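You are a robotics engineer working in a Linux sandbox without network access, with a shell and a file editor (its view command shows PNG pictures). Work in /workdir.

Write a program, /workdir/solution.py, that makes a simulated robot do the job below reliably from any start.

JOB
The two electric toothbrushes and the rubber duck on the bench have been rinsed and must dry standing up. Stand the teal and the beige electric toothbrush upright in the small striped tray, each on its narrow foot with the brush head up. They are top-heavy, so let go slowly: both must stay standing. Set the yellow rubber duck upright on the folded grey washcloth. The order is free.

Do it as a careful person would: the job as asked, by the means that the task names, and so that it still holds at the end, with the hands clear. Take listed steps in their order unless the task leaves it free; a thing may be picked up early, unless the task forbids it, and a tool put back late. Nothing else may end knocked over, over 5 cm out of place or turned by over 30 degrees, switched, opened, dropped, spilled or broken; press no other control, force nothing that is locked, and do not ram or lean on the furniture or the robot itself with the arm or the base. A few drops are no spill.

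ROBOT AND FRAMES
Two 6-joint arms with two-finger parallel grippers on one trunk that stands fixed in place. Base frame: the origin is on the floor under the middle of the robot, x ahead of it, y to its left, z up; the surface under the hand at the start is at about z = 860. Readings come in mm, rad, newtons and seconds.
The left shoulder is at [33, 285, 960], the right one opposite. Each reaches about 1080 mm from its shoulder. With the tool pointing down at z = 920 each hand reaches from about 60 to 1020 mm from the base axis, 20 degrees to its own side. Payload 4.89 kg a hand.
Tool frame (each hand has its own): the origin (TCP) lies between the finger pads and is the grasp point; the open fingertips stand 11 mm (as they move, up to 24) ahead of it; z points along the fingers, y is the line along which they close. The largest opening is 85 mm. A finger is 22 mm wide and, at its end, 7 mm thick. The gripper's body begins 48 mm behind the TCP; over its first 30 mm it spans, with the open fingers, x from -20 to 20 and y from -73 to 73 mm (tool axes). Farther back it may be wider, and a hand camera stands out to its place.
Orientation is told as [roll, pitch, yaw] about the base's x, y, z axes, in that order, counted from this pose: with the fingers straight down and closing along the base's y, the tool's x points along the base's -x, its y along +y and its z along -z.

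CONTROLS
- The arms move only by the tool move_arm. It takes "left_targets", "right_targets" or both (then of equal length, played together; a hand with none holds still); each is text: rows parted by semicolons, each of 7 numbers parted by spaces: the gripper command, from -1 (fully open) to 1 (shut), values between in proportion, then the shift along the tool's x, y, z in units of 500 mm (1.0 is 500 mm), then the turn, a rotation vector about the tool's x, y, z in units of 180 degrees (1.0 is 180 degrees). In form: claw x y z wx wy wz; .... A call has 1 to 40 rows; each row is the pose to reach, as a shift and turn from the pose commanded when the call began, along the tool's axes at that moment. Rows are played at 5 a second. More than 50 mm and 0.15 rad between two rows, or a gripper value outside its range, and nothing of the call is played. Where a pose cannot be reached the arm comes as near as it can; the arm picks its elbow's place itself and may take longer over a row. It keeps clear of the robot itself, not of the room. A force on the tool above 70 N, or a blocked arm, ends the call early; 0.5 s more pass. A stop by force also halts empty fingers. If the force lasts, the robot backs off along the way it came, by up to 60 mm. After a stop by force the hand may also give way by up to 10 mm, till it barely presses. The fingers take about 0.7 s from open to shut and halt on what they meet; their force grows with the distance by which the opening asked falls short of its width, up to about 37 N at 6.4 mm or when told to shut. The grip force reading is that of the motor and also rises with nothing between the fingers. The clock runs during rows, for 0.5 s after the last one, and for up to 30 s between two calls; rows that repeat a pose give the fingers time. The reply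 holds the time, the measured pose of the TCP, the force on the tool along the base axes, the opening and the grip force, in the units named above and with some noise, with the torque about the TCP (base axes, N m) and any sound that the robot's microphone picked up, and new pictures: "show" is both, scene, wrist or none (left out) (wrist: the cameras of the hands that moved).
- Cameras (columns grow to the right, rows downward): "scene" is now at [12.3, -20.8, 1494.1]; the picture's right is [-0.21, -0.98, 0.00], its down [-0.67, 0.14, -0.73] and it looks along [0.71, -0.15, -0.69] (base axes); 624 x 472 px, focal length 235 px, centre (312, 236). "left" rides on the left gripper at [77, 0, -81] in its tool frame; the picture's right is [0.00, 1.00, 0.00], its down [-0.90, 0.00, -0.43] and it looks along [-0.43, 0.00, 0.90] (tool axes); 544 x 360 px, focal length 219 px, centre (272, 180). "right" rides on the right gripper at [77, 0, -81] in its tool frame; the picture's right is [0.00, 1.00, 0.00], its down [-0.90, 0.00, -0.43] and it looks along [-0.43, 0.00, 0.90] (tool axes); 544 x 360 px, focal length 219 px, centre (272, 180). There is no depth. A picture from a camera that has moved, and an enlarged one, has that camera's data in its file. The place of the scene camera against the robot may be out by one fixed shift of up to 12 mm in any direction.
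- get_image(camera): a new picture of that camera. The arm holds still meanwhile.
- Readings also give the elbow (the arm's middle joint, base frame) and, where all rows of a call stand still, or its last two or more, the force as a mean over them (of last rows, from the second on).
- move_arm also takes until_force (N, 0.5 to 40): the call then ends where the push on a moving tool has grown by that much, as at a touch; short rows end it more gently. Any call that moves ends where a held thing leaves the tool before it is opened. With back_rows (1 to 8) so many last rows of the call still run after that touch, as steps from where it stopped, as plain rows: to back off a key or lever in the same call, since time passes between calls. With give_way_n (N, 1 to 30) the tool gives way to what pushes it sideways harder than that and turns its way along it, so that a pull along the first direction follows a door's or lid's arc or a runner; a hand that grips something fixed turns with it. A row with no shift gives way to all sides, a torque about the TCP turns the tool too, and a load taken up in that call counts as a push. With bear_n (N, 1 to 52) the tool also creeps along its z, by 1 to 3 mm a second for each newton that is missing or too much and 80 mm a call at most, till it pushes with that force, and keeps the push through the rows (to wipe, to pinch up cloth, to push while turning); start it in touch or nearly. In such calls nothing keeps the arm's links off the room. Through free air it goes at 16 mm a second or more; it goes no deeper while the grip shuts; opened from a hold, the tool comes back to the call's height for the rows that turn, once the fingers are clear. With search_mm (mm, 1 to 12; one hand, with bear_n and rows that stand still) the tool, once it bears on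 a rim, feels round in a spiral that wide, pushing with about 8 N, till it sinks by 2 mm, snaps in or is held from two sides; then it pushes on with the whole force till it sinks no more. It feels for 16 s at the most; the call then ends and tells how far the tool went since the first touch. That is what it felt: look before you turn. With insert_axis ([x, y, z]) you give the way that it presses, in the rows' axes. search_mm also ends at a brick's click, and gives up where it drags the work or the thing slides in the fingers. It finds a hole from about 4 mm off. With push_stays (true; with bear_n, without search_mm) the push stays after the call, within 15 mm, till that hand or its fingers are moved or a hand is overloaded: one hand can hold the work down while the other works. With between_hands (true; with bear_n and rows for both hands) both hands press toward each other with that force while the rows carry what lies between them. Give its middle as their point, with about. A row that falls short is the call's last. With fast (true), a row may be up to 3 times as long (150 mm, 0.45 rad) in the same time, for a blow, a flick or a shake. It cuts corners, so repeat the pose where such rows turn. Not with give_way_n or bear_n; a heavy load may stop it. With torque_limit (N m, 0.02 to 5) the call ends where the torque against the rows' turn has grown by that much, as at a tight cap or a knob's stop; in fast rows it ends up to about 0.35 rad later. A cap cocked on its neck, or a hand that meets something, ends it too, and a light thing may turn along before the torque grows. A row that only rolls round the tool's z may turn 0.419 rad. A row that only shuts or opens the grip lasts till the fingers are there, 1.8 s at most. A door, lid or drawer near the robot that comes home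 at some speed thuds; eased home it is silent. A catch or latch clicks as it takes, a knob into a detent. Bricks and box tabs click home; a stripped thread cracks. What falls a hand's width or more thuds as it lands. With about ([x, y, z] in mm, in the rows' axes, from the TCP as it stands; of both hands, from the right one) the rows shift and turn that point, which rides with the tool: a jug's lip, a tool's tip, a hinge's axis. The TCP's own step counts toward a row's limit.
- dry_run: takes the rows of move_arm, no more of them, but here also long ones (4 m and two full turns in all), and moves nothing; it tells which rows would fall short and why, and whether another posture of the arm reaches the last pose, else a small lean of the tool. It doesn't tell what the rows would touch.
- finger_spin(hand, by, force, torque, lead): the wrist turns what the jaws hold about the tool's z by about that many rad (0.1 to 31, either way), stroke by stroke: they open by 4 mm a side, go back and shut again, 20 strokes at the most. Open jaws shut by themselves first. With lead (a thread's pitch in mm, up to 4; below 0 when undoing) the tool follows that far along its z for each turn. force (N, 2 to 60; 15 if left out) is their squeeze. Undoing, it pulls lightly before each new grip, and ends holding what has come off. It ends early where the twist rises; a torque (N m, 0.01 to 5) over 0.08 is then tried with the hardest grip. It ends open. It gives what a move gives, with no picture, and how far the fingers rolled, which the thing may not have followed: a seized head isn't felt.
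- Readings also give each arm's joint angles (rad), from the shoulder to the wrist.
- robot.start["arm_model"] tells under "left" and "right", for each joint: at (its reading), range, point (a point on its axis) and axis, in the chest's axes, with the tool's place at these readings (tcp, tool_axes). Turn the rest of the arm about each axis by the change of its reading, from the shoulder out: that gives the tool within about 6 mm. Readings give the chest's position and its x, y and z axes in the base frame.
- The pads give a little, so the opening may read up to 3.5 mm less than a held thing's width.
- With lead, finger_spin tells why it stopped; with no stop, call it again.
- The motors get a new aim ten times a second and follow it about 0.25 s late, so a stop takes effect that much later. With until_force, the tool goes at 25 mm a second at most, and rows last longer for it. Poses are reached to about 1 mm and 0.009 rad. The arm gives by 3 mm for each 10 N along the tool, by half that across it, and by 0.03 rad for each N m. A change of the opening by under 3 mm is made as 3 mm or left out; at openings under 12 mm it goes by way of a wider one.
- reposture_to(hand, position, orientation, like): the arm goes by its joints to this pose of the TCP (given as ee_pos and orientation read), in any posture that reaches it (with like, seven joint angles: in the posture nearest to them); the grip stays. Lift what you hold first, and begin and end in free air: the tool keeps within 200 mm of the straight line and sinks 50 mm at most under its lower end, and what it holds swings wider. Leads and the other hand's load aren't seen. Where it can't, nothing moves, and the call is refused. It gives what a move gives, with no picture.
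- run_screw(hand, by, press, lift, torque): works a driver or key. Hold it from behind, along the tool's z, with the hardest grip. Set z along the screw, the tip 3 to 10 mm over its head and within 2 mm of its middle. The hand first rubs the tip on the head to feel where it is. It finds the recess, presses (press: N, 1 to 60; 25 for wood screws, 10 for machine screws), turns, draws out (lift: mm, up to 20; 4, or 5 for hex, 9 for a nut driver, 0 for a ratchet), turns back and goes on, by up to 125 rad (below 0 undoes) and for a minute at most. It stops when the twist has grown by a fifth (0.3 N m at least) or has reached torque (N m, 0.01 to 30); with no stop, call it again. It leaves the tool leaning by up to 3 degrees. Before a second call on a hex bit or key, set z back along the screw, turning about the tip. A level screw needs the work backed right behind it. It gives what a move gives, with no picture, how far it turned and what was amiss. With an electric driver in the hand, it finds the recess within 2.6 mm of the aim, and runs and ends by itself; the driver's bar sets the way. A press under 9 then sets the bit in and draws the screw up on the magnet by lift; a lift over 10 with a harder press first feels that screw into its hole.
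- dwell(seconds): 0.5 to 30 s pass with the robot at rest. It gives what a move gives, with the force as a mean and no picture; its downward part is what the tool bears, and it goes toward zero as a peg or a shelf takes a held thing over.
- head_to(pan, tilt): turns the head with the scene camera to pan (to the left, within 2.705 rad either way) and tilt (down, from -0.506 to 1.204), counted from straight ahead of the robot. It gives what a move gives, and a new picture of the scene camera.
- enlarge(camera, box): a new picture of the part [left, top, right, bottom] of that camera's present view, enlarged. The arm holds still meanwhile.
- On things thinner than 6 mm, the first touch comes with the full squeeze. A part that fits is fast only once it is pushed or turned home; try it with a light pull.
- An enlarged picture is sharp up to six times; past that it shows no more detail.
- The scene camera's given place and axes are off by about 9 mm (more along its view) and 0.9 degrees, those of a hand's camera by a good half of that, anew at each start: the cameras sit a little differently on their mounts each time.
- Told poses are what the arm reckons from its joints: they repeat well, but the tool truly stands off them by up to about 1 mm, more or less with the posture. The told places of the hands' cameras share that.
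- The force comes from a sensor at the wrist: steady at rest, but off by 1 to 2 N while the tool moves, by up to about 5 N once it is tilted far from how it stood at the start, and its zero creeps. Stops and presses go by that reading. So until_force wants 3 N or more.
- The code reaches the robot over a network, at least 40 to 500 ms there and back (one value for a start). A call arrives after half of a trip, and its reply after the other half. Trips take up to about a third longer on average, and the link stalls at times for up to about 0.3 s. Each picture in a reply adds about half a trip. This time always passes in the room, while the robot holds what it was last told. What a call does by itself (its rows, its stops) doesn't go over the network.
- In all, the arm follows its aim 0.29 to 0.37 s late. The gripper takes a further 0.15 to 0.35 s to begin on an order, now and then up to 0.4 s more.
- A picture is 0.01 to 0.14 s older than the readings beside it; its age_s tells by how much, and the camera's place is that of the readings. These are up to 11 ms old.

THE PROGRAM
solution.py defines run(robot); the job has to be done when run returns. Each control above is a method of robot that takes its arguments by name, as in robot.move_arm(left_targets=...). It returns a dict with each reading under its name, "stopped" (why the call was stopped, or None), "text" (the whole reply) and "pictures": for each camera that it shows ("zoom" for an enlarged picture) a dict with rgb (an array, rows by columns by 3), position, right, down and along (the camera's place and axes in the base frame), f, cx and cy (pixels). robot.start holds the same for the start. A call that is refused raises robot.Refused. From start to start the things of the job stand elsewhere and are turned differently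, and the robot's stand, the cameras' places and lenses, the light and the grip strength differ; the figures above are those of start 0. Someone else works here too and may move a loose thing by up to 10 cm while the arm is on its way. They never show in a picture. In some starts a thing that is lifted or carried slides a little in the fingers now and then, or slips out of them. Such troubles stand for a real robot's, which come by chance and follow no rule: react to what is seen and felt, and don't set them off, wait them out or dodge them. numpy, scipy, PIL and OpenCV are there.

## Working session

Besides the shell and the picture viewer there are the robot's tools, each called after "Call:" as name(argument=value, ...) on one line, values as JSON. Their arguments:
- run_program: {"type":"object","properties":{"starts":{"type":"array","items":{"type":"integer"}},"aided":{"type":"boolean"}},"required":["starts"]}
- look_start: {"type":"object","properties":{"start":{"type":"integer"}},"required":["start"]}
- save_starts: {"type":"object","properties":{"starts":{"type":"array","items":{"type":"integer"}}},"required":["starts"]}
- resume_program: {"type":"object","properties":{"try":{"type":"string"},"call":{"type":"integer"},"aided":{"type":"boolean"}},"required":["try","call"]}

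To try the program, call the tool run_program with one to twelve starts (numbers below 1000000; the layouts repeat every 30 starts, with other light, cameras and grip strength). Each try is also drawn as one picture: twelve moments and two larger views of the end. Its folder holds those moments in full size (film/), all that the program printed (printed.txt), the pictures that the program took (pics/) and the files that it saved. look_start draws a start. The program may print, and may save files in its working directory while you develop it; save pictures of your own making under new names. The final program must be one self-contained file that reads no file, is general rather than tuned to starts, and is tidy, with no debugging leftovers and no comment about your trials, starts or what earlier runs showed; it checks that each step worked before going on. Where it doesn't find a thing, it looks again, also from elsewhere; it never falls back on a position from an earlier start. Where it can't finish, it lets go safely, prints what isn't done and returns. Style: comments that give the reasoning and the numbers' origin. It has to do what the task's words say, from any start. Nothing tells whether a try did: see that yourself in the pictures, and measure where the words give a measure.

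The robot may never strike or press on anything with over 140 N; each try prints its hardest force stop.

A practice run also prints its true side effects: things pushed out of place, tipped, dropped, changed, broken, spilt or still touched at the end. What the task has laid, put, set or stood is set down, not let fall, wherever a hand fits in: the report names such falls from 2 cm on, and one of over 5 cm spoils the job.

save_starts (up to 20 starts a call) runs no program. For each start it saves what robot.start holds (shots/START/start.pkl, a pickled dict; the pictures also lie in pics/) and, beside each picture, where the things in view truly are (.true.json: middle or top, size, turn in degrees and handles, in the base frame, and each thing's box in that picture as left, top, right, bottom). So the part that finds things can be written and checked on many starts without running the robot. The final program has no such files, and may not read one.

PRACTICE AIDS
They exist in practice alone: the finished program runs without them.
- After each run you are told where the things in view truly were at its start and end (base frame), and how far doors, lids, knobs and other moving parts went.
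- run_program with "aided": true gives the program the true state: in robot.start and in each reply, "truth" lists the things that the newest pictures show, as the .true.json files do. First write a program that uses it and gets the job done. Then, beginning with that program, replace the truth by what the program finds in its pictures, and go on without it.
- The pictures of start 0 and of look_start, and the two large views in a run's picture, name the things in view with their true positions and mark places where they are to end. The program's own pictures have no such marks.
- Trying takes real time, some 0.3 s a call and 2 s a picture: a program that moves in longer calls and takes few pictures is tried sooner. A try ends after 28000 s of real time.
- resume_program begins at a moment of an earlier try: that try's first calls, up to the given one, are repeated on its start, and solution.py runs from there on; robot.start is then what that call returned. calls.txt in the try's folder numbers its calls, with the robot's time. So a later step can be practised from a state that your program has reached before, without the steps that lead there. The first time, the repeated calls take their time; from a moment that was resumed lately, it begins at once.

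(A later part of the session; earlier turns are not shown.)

```bash
cd /workdir && cat src/b1_view.py
```

```text
# ---------------------------------------------------------------------------------------------
# Pictures
# ---------------------------------------------------------------------------------------------

def ramp(value, zero, one):
    return np.clip((value - zero) / (one - zero), 0, 1)


def box(xs, ys, zs):
    return np.array(list(itertools.product(xs, ys, zs)), float)


def sample(image, pixels):
    """The image's values between pixels; pixels has (column, row) as its last axis."""
    grid = pixels.reshape(-1, pixels.shape[-2], 2).astype(np.float32)
    values = cv2.remap(image, grid, None, cv2.INTER_LINEAR, borderMode=cv2.BORDER_REPLICATE)
    return values.reshape(pixels.shape[:-1] + image.shape[2:])


def climb(score, steps, rounds):
    """Maximises score(x) from x = 0 by a pattern search that halves its steps `rounds` times."""
    moves = np.diag(np.array(steps, float))[np.nonzero(steps)]
    x = np.zeros(len(steps))
    best = score(x)
    for _ in range(rounds):
        for _ in range(12):
            before = x
            for move in moves:
                for trial in (x + move, x - move):
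                    value = score(trial)
                    if value > best:
                        x, best = trial, value
                        break
            if x is before:
                break
            stride = x - before                     # follow a slanting ridge while that pays
            while (value := score(x + stride)) > best:
                x, best = x + stride, value
        moves = moves / 2
    return x, best


class View:
    """A picture with its camera, and how much each pixel looks like each material (0 to 1)."""

    def __init__(self, picture, bench_points=np.zeros((0, 3)), wood_hue=(0, 0)):
        self.rgb = picture["rgb"].astype(np.float32)
        self.height, self.width = self.rgb.shape[:2]
        self.position = np.array(picture["position"], float)
        self.axes = np.column_stack([picture["right"], picture["down"], picture["along"]])
        self.focal = picture["f"]
        self.centre = np.array([picture["cx"], picture["cy"]]) - 0.5    # array indices count middles
        self.visible = np.pad(np.ones((self.height - 2, self.width - 2), np.float32), 1)
        self.wood_hue = wood_hue
        self.looks = self.classify()
        self.bench = self.bench_mask(bench_points)
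        for name in ("grey", "drab"):       # floor and cabinets are grey too
            self.looks[name] = np.where(self.bench, self.looks[name], np.minimum(self.looks[name], 0.4))
        self.running_votes = {}

    def classify(self):
        """Colours are log ratios of channels less those of the wood, which cancels cast and light.

        Typical values (red, yellow, light): teal -0.42, -0.37, -0.25; beige 0, -0.15, 0; duck
        0.03, 1.1, -0.15; tray -0.11, -0.26, 0.07; cloth -0.16, -0.32, -0.2.  The limits lie
        midway between them; only that of teal lies nearer to grey, as glare pales the teal.
        """
        smooth = cv2.GaussianBlur(self.rgb, (0, 0), 0.9)
        r, g, b = np.moveaxis(np.log(smooth + 8), 2, 0)
        red, yellow = r - g, g - b
        wooden = ((red > 0.05) & (red < 0.4) & (yellow > 0.22) & (yellow < 0.75)
                  & (smooth[..., 1] > 80) & (smooth[..., 0] < 250))
        wood = (0.19, 0.34, 5.14)       # its values in neutral light, for a picture that shows next to none
        if wooden.mean() > 0.02:
            wood = [np.median(channel[wooden]) for channel in (red, yellow, g)]
        # Seen flatly, the wood pales; then the hue that this camera saw from above is truer.
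        self.wood_hue = max(self.wood_hue, wood[:2], key=itemgetter(1))
        red, yellow, light = red - self.wood_hue[0], yellow - self.wood_hue[1], g - wood[2]
        self.light = light
        # Grain, shade and glare move the wood along red = 0.82 yellow; beige and grey lie 0.12 off
        # that line.  Where glare has clipped the red channel, only yellow and light are left.
        shade, clipped = light.clip(-0.45, 0.2), smooth[..., 0] > 246
        pale = np.where(clipped, ramp(yellow + 0.3 * light, -0.075, -0.105),
                        ramp(red - 0.82 * yellow - 0.036 * shade, 0.055, 0.09))
        pink = np.where(clipped, ramp(yellow + 0.3 * light, -0.18, -0.155),
                        ramp(red - 0.3 * yellow + 0.07 * shade, -0.005, 0.02))
        cool = ramp(yellow + 0.08 * light, -0.13, -0.19)
        greenish = ramp(red - 0.3 * yellow, -0.085, -0.125) * ~clipped
        looks = {
            "teal": greenish * ramp(yellow, -0.52, -0.46) * ramp(yellow, -0.02, -0.08),
            "beige": pale * pink * ramp(yellow + 0.08 * light, -0.26, -0.22) * ramp(red, 0.2, 0.15)
            * ramp(light, -1.2, -0.9),
            "yellow": ramp(yellow, 0.16, 0.36) * ramp(red, -0.24, -0.18),
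            "orange": ramp(yellow, 0.0, 0.15) * ramp(red, 0.22, 0.36),
            "grey": cool * (1 - pink) * (1 - greenish) * ramp(light, -1.3, -1.0),
            "wood": (1 - pale) * (1 - cool * ~clipped) * ramp(yellow, 0.26, 0.16) * ramp(light, -0.9, -0.7)
            * np.maximum(ramp(red - 0.82 * yellow, -0.09, -0.06), clipped),
        }
        looks["white"] = looks["grey"] * ramp(light, -0.45, -0.15)
        looks["warm grey"] = looks["grey"] * ramp(red + yellow + 0.1 * light, -0.44, -0.38)     # tray, not cloth
        looks["yellow"] = ndimage.grey_closing(looks["yellow"], 5)      # fills eyes and highlights
        # The tray's outer walls are dark brown and off-white, and tinted by the wood beside them.
        looks["drab"] = (1 - looks["wood"]) * (1 - looks["yellow"]) * (1 - looks["teal"])
        return {name: look.astype(np.float32) for name, look in looks.items()}

    def bench_mask(self, bench_points):
        """1 within the outline of all the wood and of the points that are known to lie on the bench."""
        wood = ndimage.binary_opening(self.looks["wood"] > 0.8, np.ones((7, 7)))
        ahead = bench_points[(bench_points - self.position) @ self.axes[:, 2] > 20]
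        pixels = np.concatenate([np.argwhere(wood)[:, ::-1], self.project(ahead)]).astype(np.int32, order="C")
        mask = np.zeros(wood.shape, np.uint8)
        return cv2.fillConvexPoly(mask, cv2.convexHull(pixels), 1) if len(pixels) else mask

    def copy(self):
        twin = copy.copy(self)
        twin.visible = self.visible.copy()
        return twin

    def project(self, points):
        local = (np.asarray(points) - self.position) @ self.axes
        return self.centre + self.focal * local[..., :2] / np.maximum(local[..., 2:], 5.0)

    def unproject(self, pixels, z):
        """The points at height z that these pixels show."""
        flat = (np.asarray(pixels, float) - self.centre) / self.focal
        rays = flat @ self.axes[:, :2].T + self.axes[:, 2]
        return self.position + rays * ((z - self.position[2]) / np.minimum(rays[..., 2:], -0.05))

    def outline(self, points):
        return cv2.convexHull(self.project(points).astype(np.float32))[:, 0]

    def stencil(self, solids):
        """1 where any of these convex solids appears."""
        mask = np.zeros((self.height, self.width), np.uint8)
        for points in solids:
            corners = np.round(16 * self.outline(points).clip(-1e5, 1e5)).astype(np.int32)
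            cv2.fillConvexPoly(mask, corners, 1, shift=4)
        return mask

    def hide(self, solids, margin=2):
        """Marks the pixels behind these solids as telling nothing, for or against."""
        self.visible[cv2.dilate(self.stencil(solids), np.ones((2 * margin + 1,) * 2, np.uint8)) > 0] = 0
        self.running_votes = {}

    def share(self, material, solid):
        """The share of that material in what shows of a convex solid."""
        return np.average(self.looks[material], weights=self.stencil([solid]) * self.visible + 1e-9)

    def votes(self, material, corners):
        """Inside a convex polygon: the pixels of that material less all others, to a fraction of a pixel."""
        if material not in self.running_votes:
            votes = (2 * self.looks[material] - 1) * self.visible
            self.running_votes[material] = np.pad(np.cumsum(votes, 1, dtype=float), ((0, 0), (1, 1)))
        running = self.running_votes[material]
        top, bottom = corners[:, 1].min(), corners[:, 1].max()
        rows = np.arange(max(0, round(top)), min(self.height - 1, round(bottom)) + 1)
        if len(rows) == 0 or top == bottom:
            return 0.0
        first = corners[:, 1].argmin()
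        ring = np.concatenate([corners[first:], corners[:first + 1]])
        last = ring[:, 1].argmax()
        sums = []
        for side in (ring[:last + 1], ring[:last - 1:-1]):
            columns = (np.interp(rows, side[:, 1], side[:, 0]) + 0.5).clip(0, self.width)
            whole = columns.astype(int)
            part = columns - whole
            sums.append((1 - part) * running[rows, whole] + part * running[rows, whole + 1])
        share = np.minimum(rows + 0.5, bottom) - np.maximum(rows - 0.5, top)
        return float(share @ (sums[0] - sums[1]))


def fingertip_reach(opening):
    """How far the fingertips stand ahead of the TCP: an arc from 24 mm shut to 11 mm open."""
    return 24 - 13 * (opening / 85) ** 2


def finger_solids(opening):
    """Convex solids (tool frame) that cover what the hand camera sees of its own gripper."""
    half, tip = opening / 2, fingertip_reach(opening)
    pad = box((-11, 11), (half, half + 10), (tip - 38, tip))
    links = np.concatenate([box((-14, 14), (half, half + 20), (tip - 33,)), box((-20, 20), (6, 75), (-58,))])
    return [solid * [1, side, 1] for solid in (pad, links) for side in (-1, 1)] + [
        box((-20, 20), (-45, 45), (-70, -48))]


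def remount(view, tool, correction):
    """Moves the view's camera by a shift in the tool's axes and a roll (degrees) about its sight."""
    view.position = view.position + tool[1] @ correction[:3]
    view.axes = view.axes @ turn(UP, correction[3])


# The free outline of a fully open fingertip as the hand camera sees it (tool frame, y counted
# outward from the gripping face): up its back, over its end, and down the far edge of its face.
FINGERTIP = np.array([(9.3, 8.0, 4), (9.0, 8.3, 11), (9.0, 0.15, 11), (-10.4, 0.15, 11), (-11.0, 0.5, -14)])


def mount_correction(view, tool, opening):
    """How the hand camera truly sits, from where it sees the edges of the open black fingertips.

    The mount is off by some 5 mm, too much for a grip with 8 mm to spare on each side.  Returns
    the correction for remount() and the share of the edges that were found there.
    """
    points, normals = [], []
    for side in (-1, 1):
        chain = place(tool, (FINGERTIP + [0, opening / 2, 0]) * [1, side, 1])
        for a, b, count in zip(chain, chain[1:], (6, 12, 12, 14)):
            points.append(a + np.linspace(0.15, 0.85, count)[:, None] * (b - a))
            along = unit(view.project(b) - view.project(a))
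            normals.append(np.tile(side * np.array([-along[1], along[0]]), (count, 1)))
    points, normals = np.concatenate(points), np.concatenate(normals)
    brightness = np.minimum(np.exp(view.light), 1.0)

    def contrast(correction, gap):
        local = (points - view.position - tool[1] @ correction[:3]) @ view.axes @ turn(UP, correction[3])
        pixels = view.centre + view.focal * local[:, :2] / local[:, 2:]
        outside, inside = sample(brightness, np.stack([pixels + gap * normals, pixels - gap * normals]))
        return outside - inside

    # A coarse grid over nearly three times the mount's usual error, then two ever finer climbs.
    grid = box(np.arange(-14, 15, 2), np.arange(-14, 15, 2), np.arange(-12, 13, 3)) @ view.axes.T @ tool[1]
    correction = max(np.pad(grid, ((0, 0), (0, 1))), key=lambda c: contrast(c, 3.5).sum())
    for gap, steps in ((2.5, (1, 1, 1, 0.5)), (1.0, (0.5, 0.5, 0.5, 0.25))):
        def guess(x):
            return correction + np.append(tool[1].T @ view.axes @ x[:3], x[3])
        correction = guess(climb(lambda x: contrast(guess(x), gap).sum(), steps, 4)[0])
    return correction, np.mean(contrast(correction, 2.0) > 0.2)
```

```bash
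cd /workdir && cat src/b2_things.py
```

```text
# ---------------------------------------------------------------------------------------------
# The things, and how they are found in a picture
# ---------------------------------------------------------------------------------------------

TRAY_FLOOR, CLOTH_TOP = BENCH + 4, BENCH + 21
MOVED_AT_MOST = 135.0   # others move a thing by up to 100 mm; the rest is the error of two pictures
# The part of the bench's plane that either hand can reach, in cells of 6 mm.
CELL = 6.0
CELLS = np.array([box((x,), np.arange(-850, 850, CELL), (BENCH,)) for x in np.arange(300, 1020, CELL)])


def loft(*rings, corners=24):
    """The points of level ellipses, each given as (z, half length, half width, x of its middle)."""
    circle = np.array([heading(angle) for angle in np.arange(corners) * 360 / corners])
    return np.concatenate([circle * [a, b, 0] + [x, 0, z] for z, a, b, x in rings])


def filling(solid):
    """Points 4 mm apart that fill a convex solid."""
    low, high = solid.min(0), solid.max(0)
    grid = box(*(np.linspace(a, b, int((b - a) / 4) + 2) for a, b in zip(low, high)))
    faces = ConvexHull(solid).equations
    return np.concatenate([solid, grid[(grid @ faces[:, :3].T + faces[:, 3]).max(1) < 0.5]])


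def border(view, points, spacing):
    """Points round a convex solid's outline, about `spacing` mm apart, and its outward normals in the picture."""
    corners = points[cv2.convexHull(view.project(points).astype(np.float32), returnPoints=False)[:, 0]]
    ring = np.concatenate([corners, corners[:1]])
    run = np.append(0, np.cumsum(np.linalg.norm(np.diff(ring, axis=0), axis=1)))
    stops = np.arange(spacing / 2, run[-1], spacing)
    sides = np.diff(view.project(ring), axis=0)[np.searchsorted(run, stops) - 1]
    return np.column_stack([np.interp(stops, run, c) for c in ring.T]), unit(sides[:, ::-1] * [1, -1] + 1e-9)


def winnow(poses, refine, score):
    """Refines all poses roughly and the most promising ones finely, and returns the best."""
    for rounds, keep in ((1, 4), (5, 1)):
        poses = sorted((refine(pose, rounds) for pose in poses), key=score, reverse=True)[:keep]
    return poses[0]


class Thing:
    """A thing of the job: its shape as convex solids in its own frame, and where it was last seen."""

    material = None         # the colour of `solids`
    solids = ()
    mark = None             # (colour, solid) of a small part that tells which way round the thing is
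    longest = 0             # which of its axes runs along its length
    yaws = ()               # the turns from which the search sets out
    pass_grade = 0.6        # where the thing truly is, grade() gives 0.7 to 1
    least_showing = 0.7     # of less than this share of it, a picture tells too little
    slack = 4.0             # how far the true outline may lie from that of `solids`

    # Of things that are carried:
    slants = ()             # the rotations from which a fit sets out where it may lean on something
    balls = None            # balls (x, y, z, radius) that cover it
    leeway = 0.0            # by how much the opening may differ from the width at which it is held
    release = ()            # the openings by which it is let go; the gripper's least step is 3 mm
    clearance = 0.0         # how high it is held over its place before it is lowered
    lookouts = ()           # the directions from its place, counted from the tool's x, from which that shows

    def __init__(self, name, bulk):
        self.name, self.bulk = name, bulk           # bulk: convex solids that make up all of it
        self.middle = (self.solids[0].min(0) + self.solids[0].max(0)) / 2
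        self.points = np.concatenate([filling(solid) for solid in bulk])
        self.tree = cKDTree(self.points)
        self.pose = None                            # None while it is not known where the thing is

    @property
    def centre(self):
        return place(self.pose, self.middle)

    @property
    def axis(self):
        return self.pose[1][:, self.longest]

    @property
    def on_end(self):
        return self.axis[2] > 0.7

    @property
    def resting(self):
        """The height of its middle when it lies on the bare bench."""
        return BENCH + self.middle[2]

    @property
    def sharpest(self):
        """(colour, solid) of the part whose outline shows most sharply."""
        return self.material, self.solids[0]

    def distances(self, points):
        """How far each point is from the thing, up to 100 mm."""
        return self.tree.query(place(inverse(self.pose), points), distance_upper_bound=100)[0].clip(0, 100)

    def way_to(self, pose):
        """The farthest that any of its points is from where that pose has it."""
        return np.linalg.norm(place(pose, self.points) - place(self.pose, self.points), axis=1).max()

    def is_near(self, pose, limit):
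        return np.linalg.norm(place(pose, self.middle) - self.centre) < limit

    def showing(self, view, pose=None):
        """The share of it that ought to be in the picture."""
        return sample(view.visible, view.project(place(pose or self.pose, self.points[::7]))[None]).mean()

    def stances(self):
        """The ways it can rest, as (height of its middle, rotation)."""
        return [(self.resting, turn(UP, yaw)) for yaw in self.yaws]

    def levelled(self, degrees):
        """Its rotation when it lies on the bare bench and points that way."""
        return turn(UP, degrees)

    def centred(self, centre, rotation):
        return centre - rotation @ self.middle, rotation

    def nudged(self, pose, shift, twist):
        """The pose shifted, and turned about the thing's middle by a rotation vector in degrees."""
        return self.centred(place(pose, self.middle) + shift, cv2.Rodrigues(np.radians(twist))[0] @ pose[1])

    def agreement(self, view, pose):
        """The pixels of the right colour inside the thing's outline less those of a wrong one."""
        outlines = [view.outline(place(pose, solid)) for solid in self.solids]
        total = sum(view.votes(self.material, outline) for outline in outlines)
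        for pair in itertools.combinations(outlines, 2):
            area, overlap = cv2.intersectConvexConvex(*pair)
            if area > 1:
                total -= view.votes(self.material, cv2.convexHull(overlap)[:, 0])
        if self.mark:
            total += 2 * view.votes(self.mark[0], view.outline(place(pose, self.mark[1])))
        return total

    def settle(self, view, pose, rounds=5):
        """Slides and turns the thing on its support till it agrees best with the picture."""
        centre = place(pose, self.middle)
        lengthwise = turn(UP, bearing(view.unproject(view.project(centre + pose[1][:, 2]), centre[2]) - centre))

        def guess(x):
            return self.nudged(pose, lengthwise @ at_height(x, 0), x[2] * UP)
        return guess(climb(lambda x: self.agreement(view, guess(x)), (8, 8, 10), rounds)[0])

    def lay_flat(self, view):
        """Slides it along the line of sight onto the bare bench."""
        centre = view.unproject(view.project(self.centre), self.resting)
        self.pose = self.settle(view, self.centred(centre, self.levelled(bearing(self.axis))))

    def triangulate(self, views):
        """Finds its height and its slope too, from views to either side of it."""
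        sight = unit(views[0].position - self.centre)
        across = unit(np.cross(self.axis, UP))

        def agreement(pose):
            return sum(self.agreement(view, pose) / view.focal ** 2 for view in views)

        def refine(pose, rounds):
            def guess(x):
                return self.nudged(pose, x[:3] @ [sight, across, self.axis], x[3:] @ [across, UP, self.axis])
            return guess(climb(lambda x: agreement(guess(x)), (16, 4, 4, 12, 12, 12), rounds)[0])
        others = [self.centred(self.centre, rotation) for rotation in self.slants]
        self.pose = winnow([self.pose, *others], refine, agreement)

    def edges(self, view, pose, reach):
        """The sharp edges within `reach` mm of the outline, which are truer than the colours' limits.

        Returns points of the outline (own frame), the pixels where they show, normals and weights.
        """
        material, solid = self.sharpest
        points, normals = border(view, place(pose, solid), 1.0)
        scale = view.focal / np.median((points - view.position) @ view.axes[:, 2]).clip(50)    # pixels a mm
        count = int(4 * max(2.5, reach * scale))                    # four probes to a pixel
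        probes = view.project(points)[:, None] + np.arange(-count, count + 1)[:, None] / 4 * normals[:, None]
        slope = ndimage.gaussian_filter(sample(view.rgb, probes), (1, 2.5, 0), order=(0, 1, 0), mode="nearest")
        width = 4 * max(1.5, 1.2 * scale)
        look = sample(view.looks[material], probes)
        colour_ends = (-2.5 * width * ndimage.gaussian_filter1d(look, width, 1, order=1, mode="nearest")).clip(0)
        # A glossy rim mirrors what lies behind it and is lost in places, so neighbours are pooled.
        merit = ndimage.gaussian_filter1d(np.log1p(np.linalg.norm(slope, axis=2)) * (0.3 + colour_ends), 3, 0)
        best = merit.argmax(1)
        good = (sample(view.visible, probes).min(1) > 0.5) & (np.abs(best - count) < count - 1)
        weights = 0.6 * np.sqrt((merit.max(1) - merit.mean(1)).clip(0, 1))
        return place(inverse(pose), points[good]), probes[good, best[good]], normals[good], weights[good]

    def snap(self, view, pose, doubt):
        """Draws the outline onto the edges, which are good to 0.7 pixels.

        The pose is out by about `doubt`: mm along x, y and z, then degrees about them.
        """
        def guess(x):
            return self.nudged(pose, *np.split(x * doubt, 2))

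        def misses(x, points, pixels, normals, weights):
            miss = np.sum((view.project(place(guess(x), points)) - pixels) * normals, 1) / 0.7
            return np.append(weights * np.sign(miss) * np.sqrt(np.log1p(miss ** 2)), x)     # strays count little

        x = np.zeros(6)
        for reach in (7.0, 3.0, 1.5):
            x = optimize.least_squares(misses, x, args=self.edges(view, guess(x), reach)).x
        return guess(x)

    def grade(self, view, pose):
        """The share of the outline that has the thing's colour just inside and not just outside."""
        contrasts, count = [], 0
        for solid in self.solids:
            points, normals = border(view, place(pose, solid), 5)
            reach = np.maximum(2.5, self.slack * view.focal / np.linalg.norm(points - view.position, axis=1))
            probes = view.project(points) + np.array([-1, 1])[:, None, None] * reach[:, None] * normals
            others = view.stencil([place(pose, other) for other in self.solids if other is not solid])
            free = sample(others, probes)[1] == 0
            inside, outside = sample(view.looks[self.material], probes) > 0.5
            contrasts.extend((inside & ~outside)[free & (sample(view.visible, probes).min(0) > 0.5)])
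            count += free.sum()
        return sum(contrasts) / max(len(contrasts), 0.35 * count)       # a third at least has to show

    def likeness(self, view, pose):
        """0 to 1, from what tells it from other things of its colour and size."""
        return 1.0

    def gone(self, view):
        """Whether its place shows well, but hardly any of its colour."""
        return self.showing(view) > 0.25 and view.share(self.material, place(self.pose, self.solids[0])) < 0.2

    def follow(self, view):
        """Its pose if it is still about where it was, else None."""
        pose = self.settle(view, self.pose)
        return pose if self.is_near(pose, 30) and self.grade(view, pose) > self.pass_grade else None

    def relocate(self, view):
        """Its pose in a close view, even if someone has moved it; None if it is not to be seen."""
        return self.follow(view) or self.find([view], MOVED_AT_MOST)

    def find(self, views, within=np.inf):
        """The pose that fits best, if it fits well and is no farther than that from where the thing was."""
        rating, pose = max((self.search(view) for view in views), key=itemgetter(0))
        return pose if rating > 0.55 and (self.pose is None or self.is_near(pose, within)) else None

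    def search(self, view, stances=None):
        """The best (rating, pose) among all patches of the thing's colour within reach."""
        cells = CELLS + 20 * UP                                 # about half as high as the things
        patches = ndimage.gaussian_filter(
            sample(view.looks[self.material] * view.visible * view.bench, view.project(cells)), 24 / CELL)
        steep = unit(view.position - cells)[..., 2] > 0.45      # a flat look tells nothing of distance
        peaks = (patches == ndimage.maximum_filter(patches, 7)) & (patches > 0.2) & steep
        best = (0.0, None)
        for seed in view.project(cells[peaks][np.argsort(-patches[peaks])[:20]]):
            poses = [self.centred(view.unproject(seed, z), axes) for z, axes in stances or self.stances()]
            pose = winnow(poses, partial(self.settle, view), partial(self.agreement, view))
            rating = self.grade(view, pose) * self.likeness(view, pose)
            rating *= ramp(self.showing(view, pose), self.least_showing - 0.4, self.least_showing)
            best = max(best, (rating, pose), key=itemgetter(0))
        return best


class Brush(Thing):
    """Its origin is the middle of the foot, and z runs toward the head."""

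    solids = (loft((0, 14.55, 14.55, 0), (129, 13.55, 13.55, 0), (150, 8, 8, 0), corners=48),)
    mark = ("white", loft((152, 6, 6, 0), (200, 3, 3, 0), corners=8))
    balls = np.array([(0, 0, z, 16.0) for z in range(10, 145, 15)] + [(0, 0, z, 9) for z in range(160, 221, 15)])
    leeway = 1.8                                # less than the tray's wall is thick
    release = (24, 27, 30, 33, 36, 42, 52)      # the first two only ease the squeeze
    clearance = 44.0                            # so that the foot passes 18 mm over the tray's rim
    lookouts = (-80, -40, 0, 40, 80)            # held upright, it has the camera low behind it, looking ahead
    longest = 2
    resting = BENCH + 16.5                      # 14.5 on its side, 17 on its key

    def __init__(self, colour):
        neck_and_head = loft((150, 7, 7, 0), (222, 10, 10, 0), corners=8)
        super().__init__(f"{colour} toothbrush", (self.solids[0], neck_and_head))
        self.material = colour

    def stances(self):
        lying = [(self.resting, swing(UP, heading(yaw))) for yaw in range(0, 360, 20)]
        return lying + [(TRAY_FLOOR + self.middle[2], np.eye(3))]

    def levelled(self, degrees):
        now = bearing(self.axis)        # lying on its key, it rises toward the head by 1 in 40
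        return turn(UP, degrees - now) @ swing(self.axis, heading(now) + 0.025 * UP) @ self.pose[1]

    def likeness(self, view, pose):
        """Unlike the pill box, a handle ends after 150 mm; unlike the comb, it goes on in a neck."""
        telling = view.visible * (1 - view.stencil([place(pose, self.solids[0])]))
        across = unit(np.cross(pose[1][:, 2], pose[0] - view.position))

        def share(material, start, end, beside=0):
            points = place(pose, np.outer(np.arange(start, end, 3), UP))
            pixels = view.project(np.stack([points - beside * across, points + beside * across]))
            return np.where(sample(telling, pixels) > 0.5, sample(view.looks[material], pixels), 0.5).mean()
        flaws = (share("wood", 156, 216), share(self.material, 165, 200, 11), share(self.material, -45, -20))
        return 1 - 0.6 * ramp(max(flaws), 0.3, 0.8)


class Duck(Thing):
    """Its origin is under its middle, and x runs toward the beak."""

    material = "yellow"
    solids = (loft((1, 12, 12, -3), (10, 33, 32, -3), (23, 39, 35.5, -6), (35, 15, 34, 1), (37, 8, 17, -31)),
              loft((32, 6, 6, 17), (38, 16, 16, 17), (50, 24, 22.5, 18.5), (59, 22, 22, 17), (69, 16, 16, 17),
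                   (75, 6, 6, 17), corners=16))
    mark = ("orange", box((36, 42), (-11, 11), (47, 52)))
    yaws = range(0, 360, 30)
    slants = [turn(heading(way), 35) @ turn(UP, yaw) for way in range(0, 360, 60) for yaw in range(0, 360, 45)]
    balls = np.array([(-16, 0, 26, 28), (10, 0, 26, 28), (17, 0, 53, 25)], float)
    leeway = 6.0                    # wings and head are rounded
    release = (66, 72, 78, 85)
    clearance = 19.0                # so it stays at the height at which it is carried
    lookouts = (105, 180, 255)      # in the hand it hides all but what is under and beside the camera

    def __init__(self):
        super().__init__("rubber duck", self.solids)

    def search(self, view):
        """It rights itself on level ground, but stays aslant by up to 70 degrees on the cloth's edge."""
        upright = super().search(view)
        if 0.2 < upright[0] < 0.65:
            return max(upright, super().search(view, [(self.resting + 4, axes) for axes in self.slants]),
                       key=itemgetter(0))
        return upright


class Cloth(Thing):
    """Its origin is under its middle."""

    where = "on the washcloth"
    material = "grey"
    # It is folded a little askew, and its edges are wavy.
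    solids = (np.array([(x, y, z) for x, y in ((53, 45), (-60, 52), (-53, -45), (60, -52)) for z in (0.0, 19.0)]),)
    yaws = range(0, 180, 30)
    slack = 9.0
    least_showing = 0.5

    def __init__(self):
        super().__init__("washcloth", self.solids)

    def likeness(self, view, pose):
        """A fifth of the cloth at most has the warmer grey of the tray, of clear plastic and of glare."""
        return ramp(view.share("warm grey", place(pose, self.solids[0])), 0.45, 0.25)


class Tray(Thing):
    """Its origin is under its middle, and x runs along the longer sides."""

    where = "in the striped tray"
    material = "drab"
    pass_grade = 0.4            # its shadow blurs the foot of the walls
    solids = (box((-64, 64), (-51, 51), (0, 30)),)
    mark = sharpest = ("grey", box((-64, 64), (-51, 51), (28,)))      # all within the rounded rim
    yaws = range(0, 180, 30)
    slack = 6.0
    least_showing = 0.55

    def __init__(self):
        self.walls = [box((-64, 64), (48 * side, 51 * side), (0, 30)) for side in (-1, 1)]
        self.walls += [box((61 * side, 64 * side), (-51, 51), (0, 30)) for side in (-1, 1)]
        super().__init__("striped tray", (*self.walls, box((-64, 64), (-51, 51), (0, 4))))

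    def likeness(self, view, pose):
        """Stripes make the light ripple by 30 % along the outer walls; the cloth's folds, by 3 %."""
        ripples = [0.0]
        corners = place(pose, [(64, 51, 14), (-64, 51, 14), (-64, -51, 14), (64, -51, 14), (64, 51, 14)])
        for a, b in zip(corners, corners[1:]):
            pixels = view.project(np.linspace(a, b, 100)[8:-8])[None]
            seen = ndimage.minimum_filter1d(sample(view.visible, pixels)[0], 9) > 0.5
            if np.cross(b - a, UP) @ (view.position - a) > 0 and seen.sum() > 20:
                light = sample(view.light, pixels)[0]
                ripples.append(np.median(np.abs(light - ndimage.uniform_filter1d(light, 9))[seen]))
        # From straight above no outer wall shows, and only its warmer grey is left to go by.
        warm = view.share("warm grey", place(pose, self.mark[1]))
        return max(ramp(max(ripples), 0.05, 0.12), 0.85 * ramp(warm, 0.4, 0.7))

    def rim_grade(self, view, pose):
        """Seen flatly, its shadow passes for more of it; so the rim has to be a sharp edge round grey."""
        rim = place(pose, self.mark[1])
        showing = sample(view.visible, view.project(border(view, rim, 1.0)[0])[None]) > 0.5
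        sharp = np.sum(self.edges(view, pose, 1.5)[3] > 0.25) / max(showing.sum(), showing.size / 3)
        return sharp * view.share("grey", rim) * self.grade(view, pose)

    def relocate(self, view):
        """The true rim is graded 0.45 to 1, one with only two sides in place 0.5 at most."""
        best = (0.38, None)
        for shift in [0 * UP] + [way * heading(angle) for way in (35, 80) for angle in range(0, 360, 45)]:
            guess = shifted(self.pose, shift)
            for pose in (guess, self.settle(view, guess)):
                pose = self.snap(view, pose, (8, 8, 0, 0, 0, 8))
                if self.is_near(pose, MOVED_AT_MOST):
                    best = max(best, (self.rim_grade(view, pose), pose), key=itemgetter(0))
            if best[0] > 0.65:
                break
        return best[1]
```

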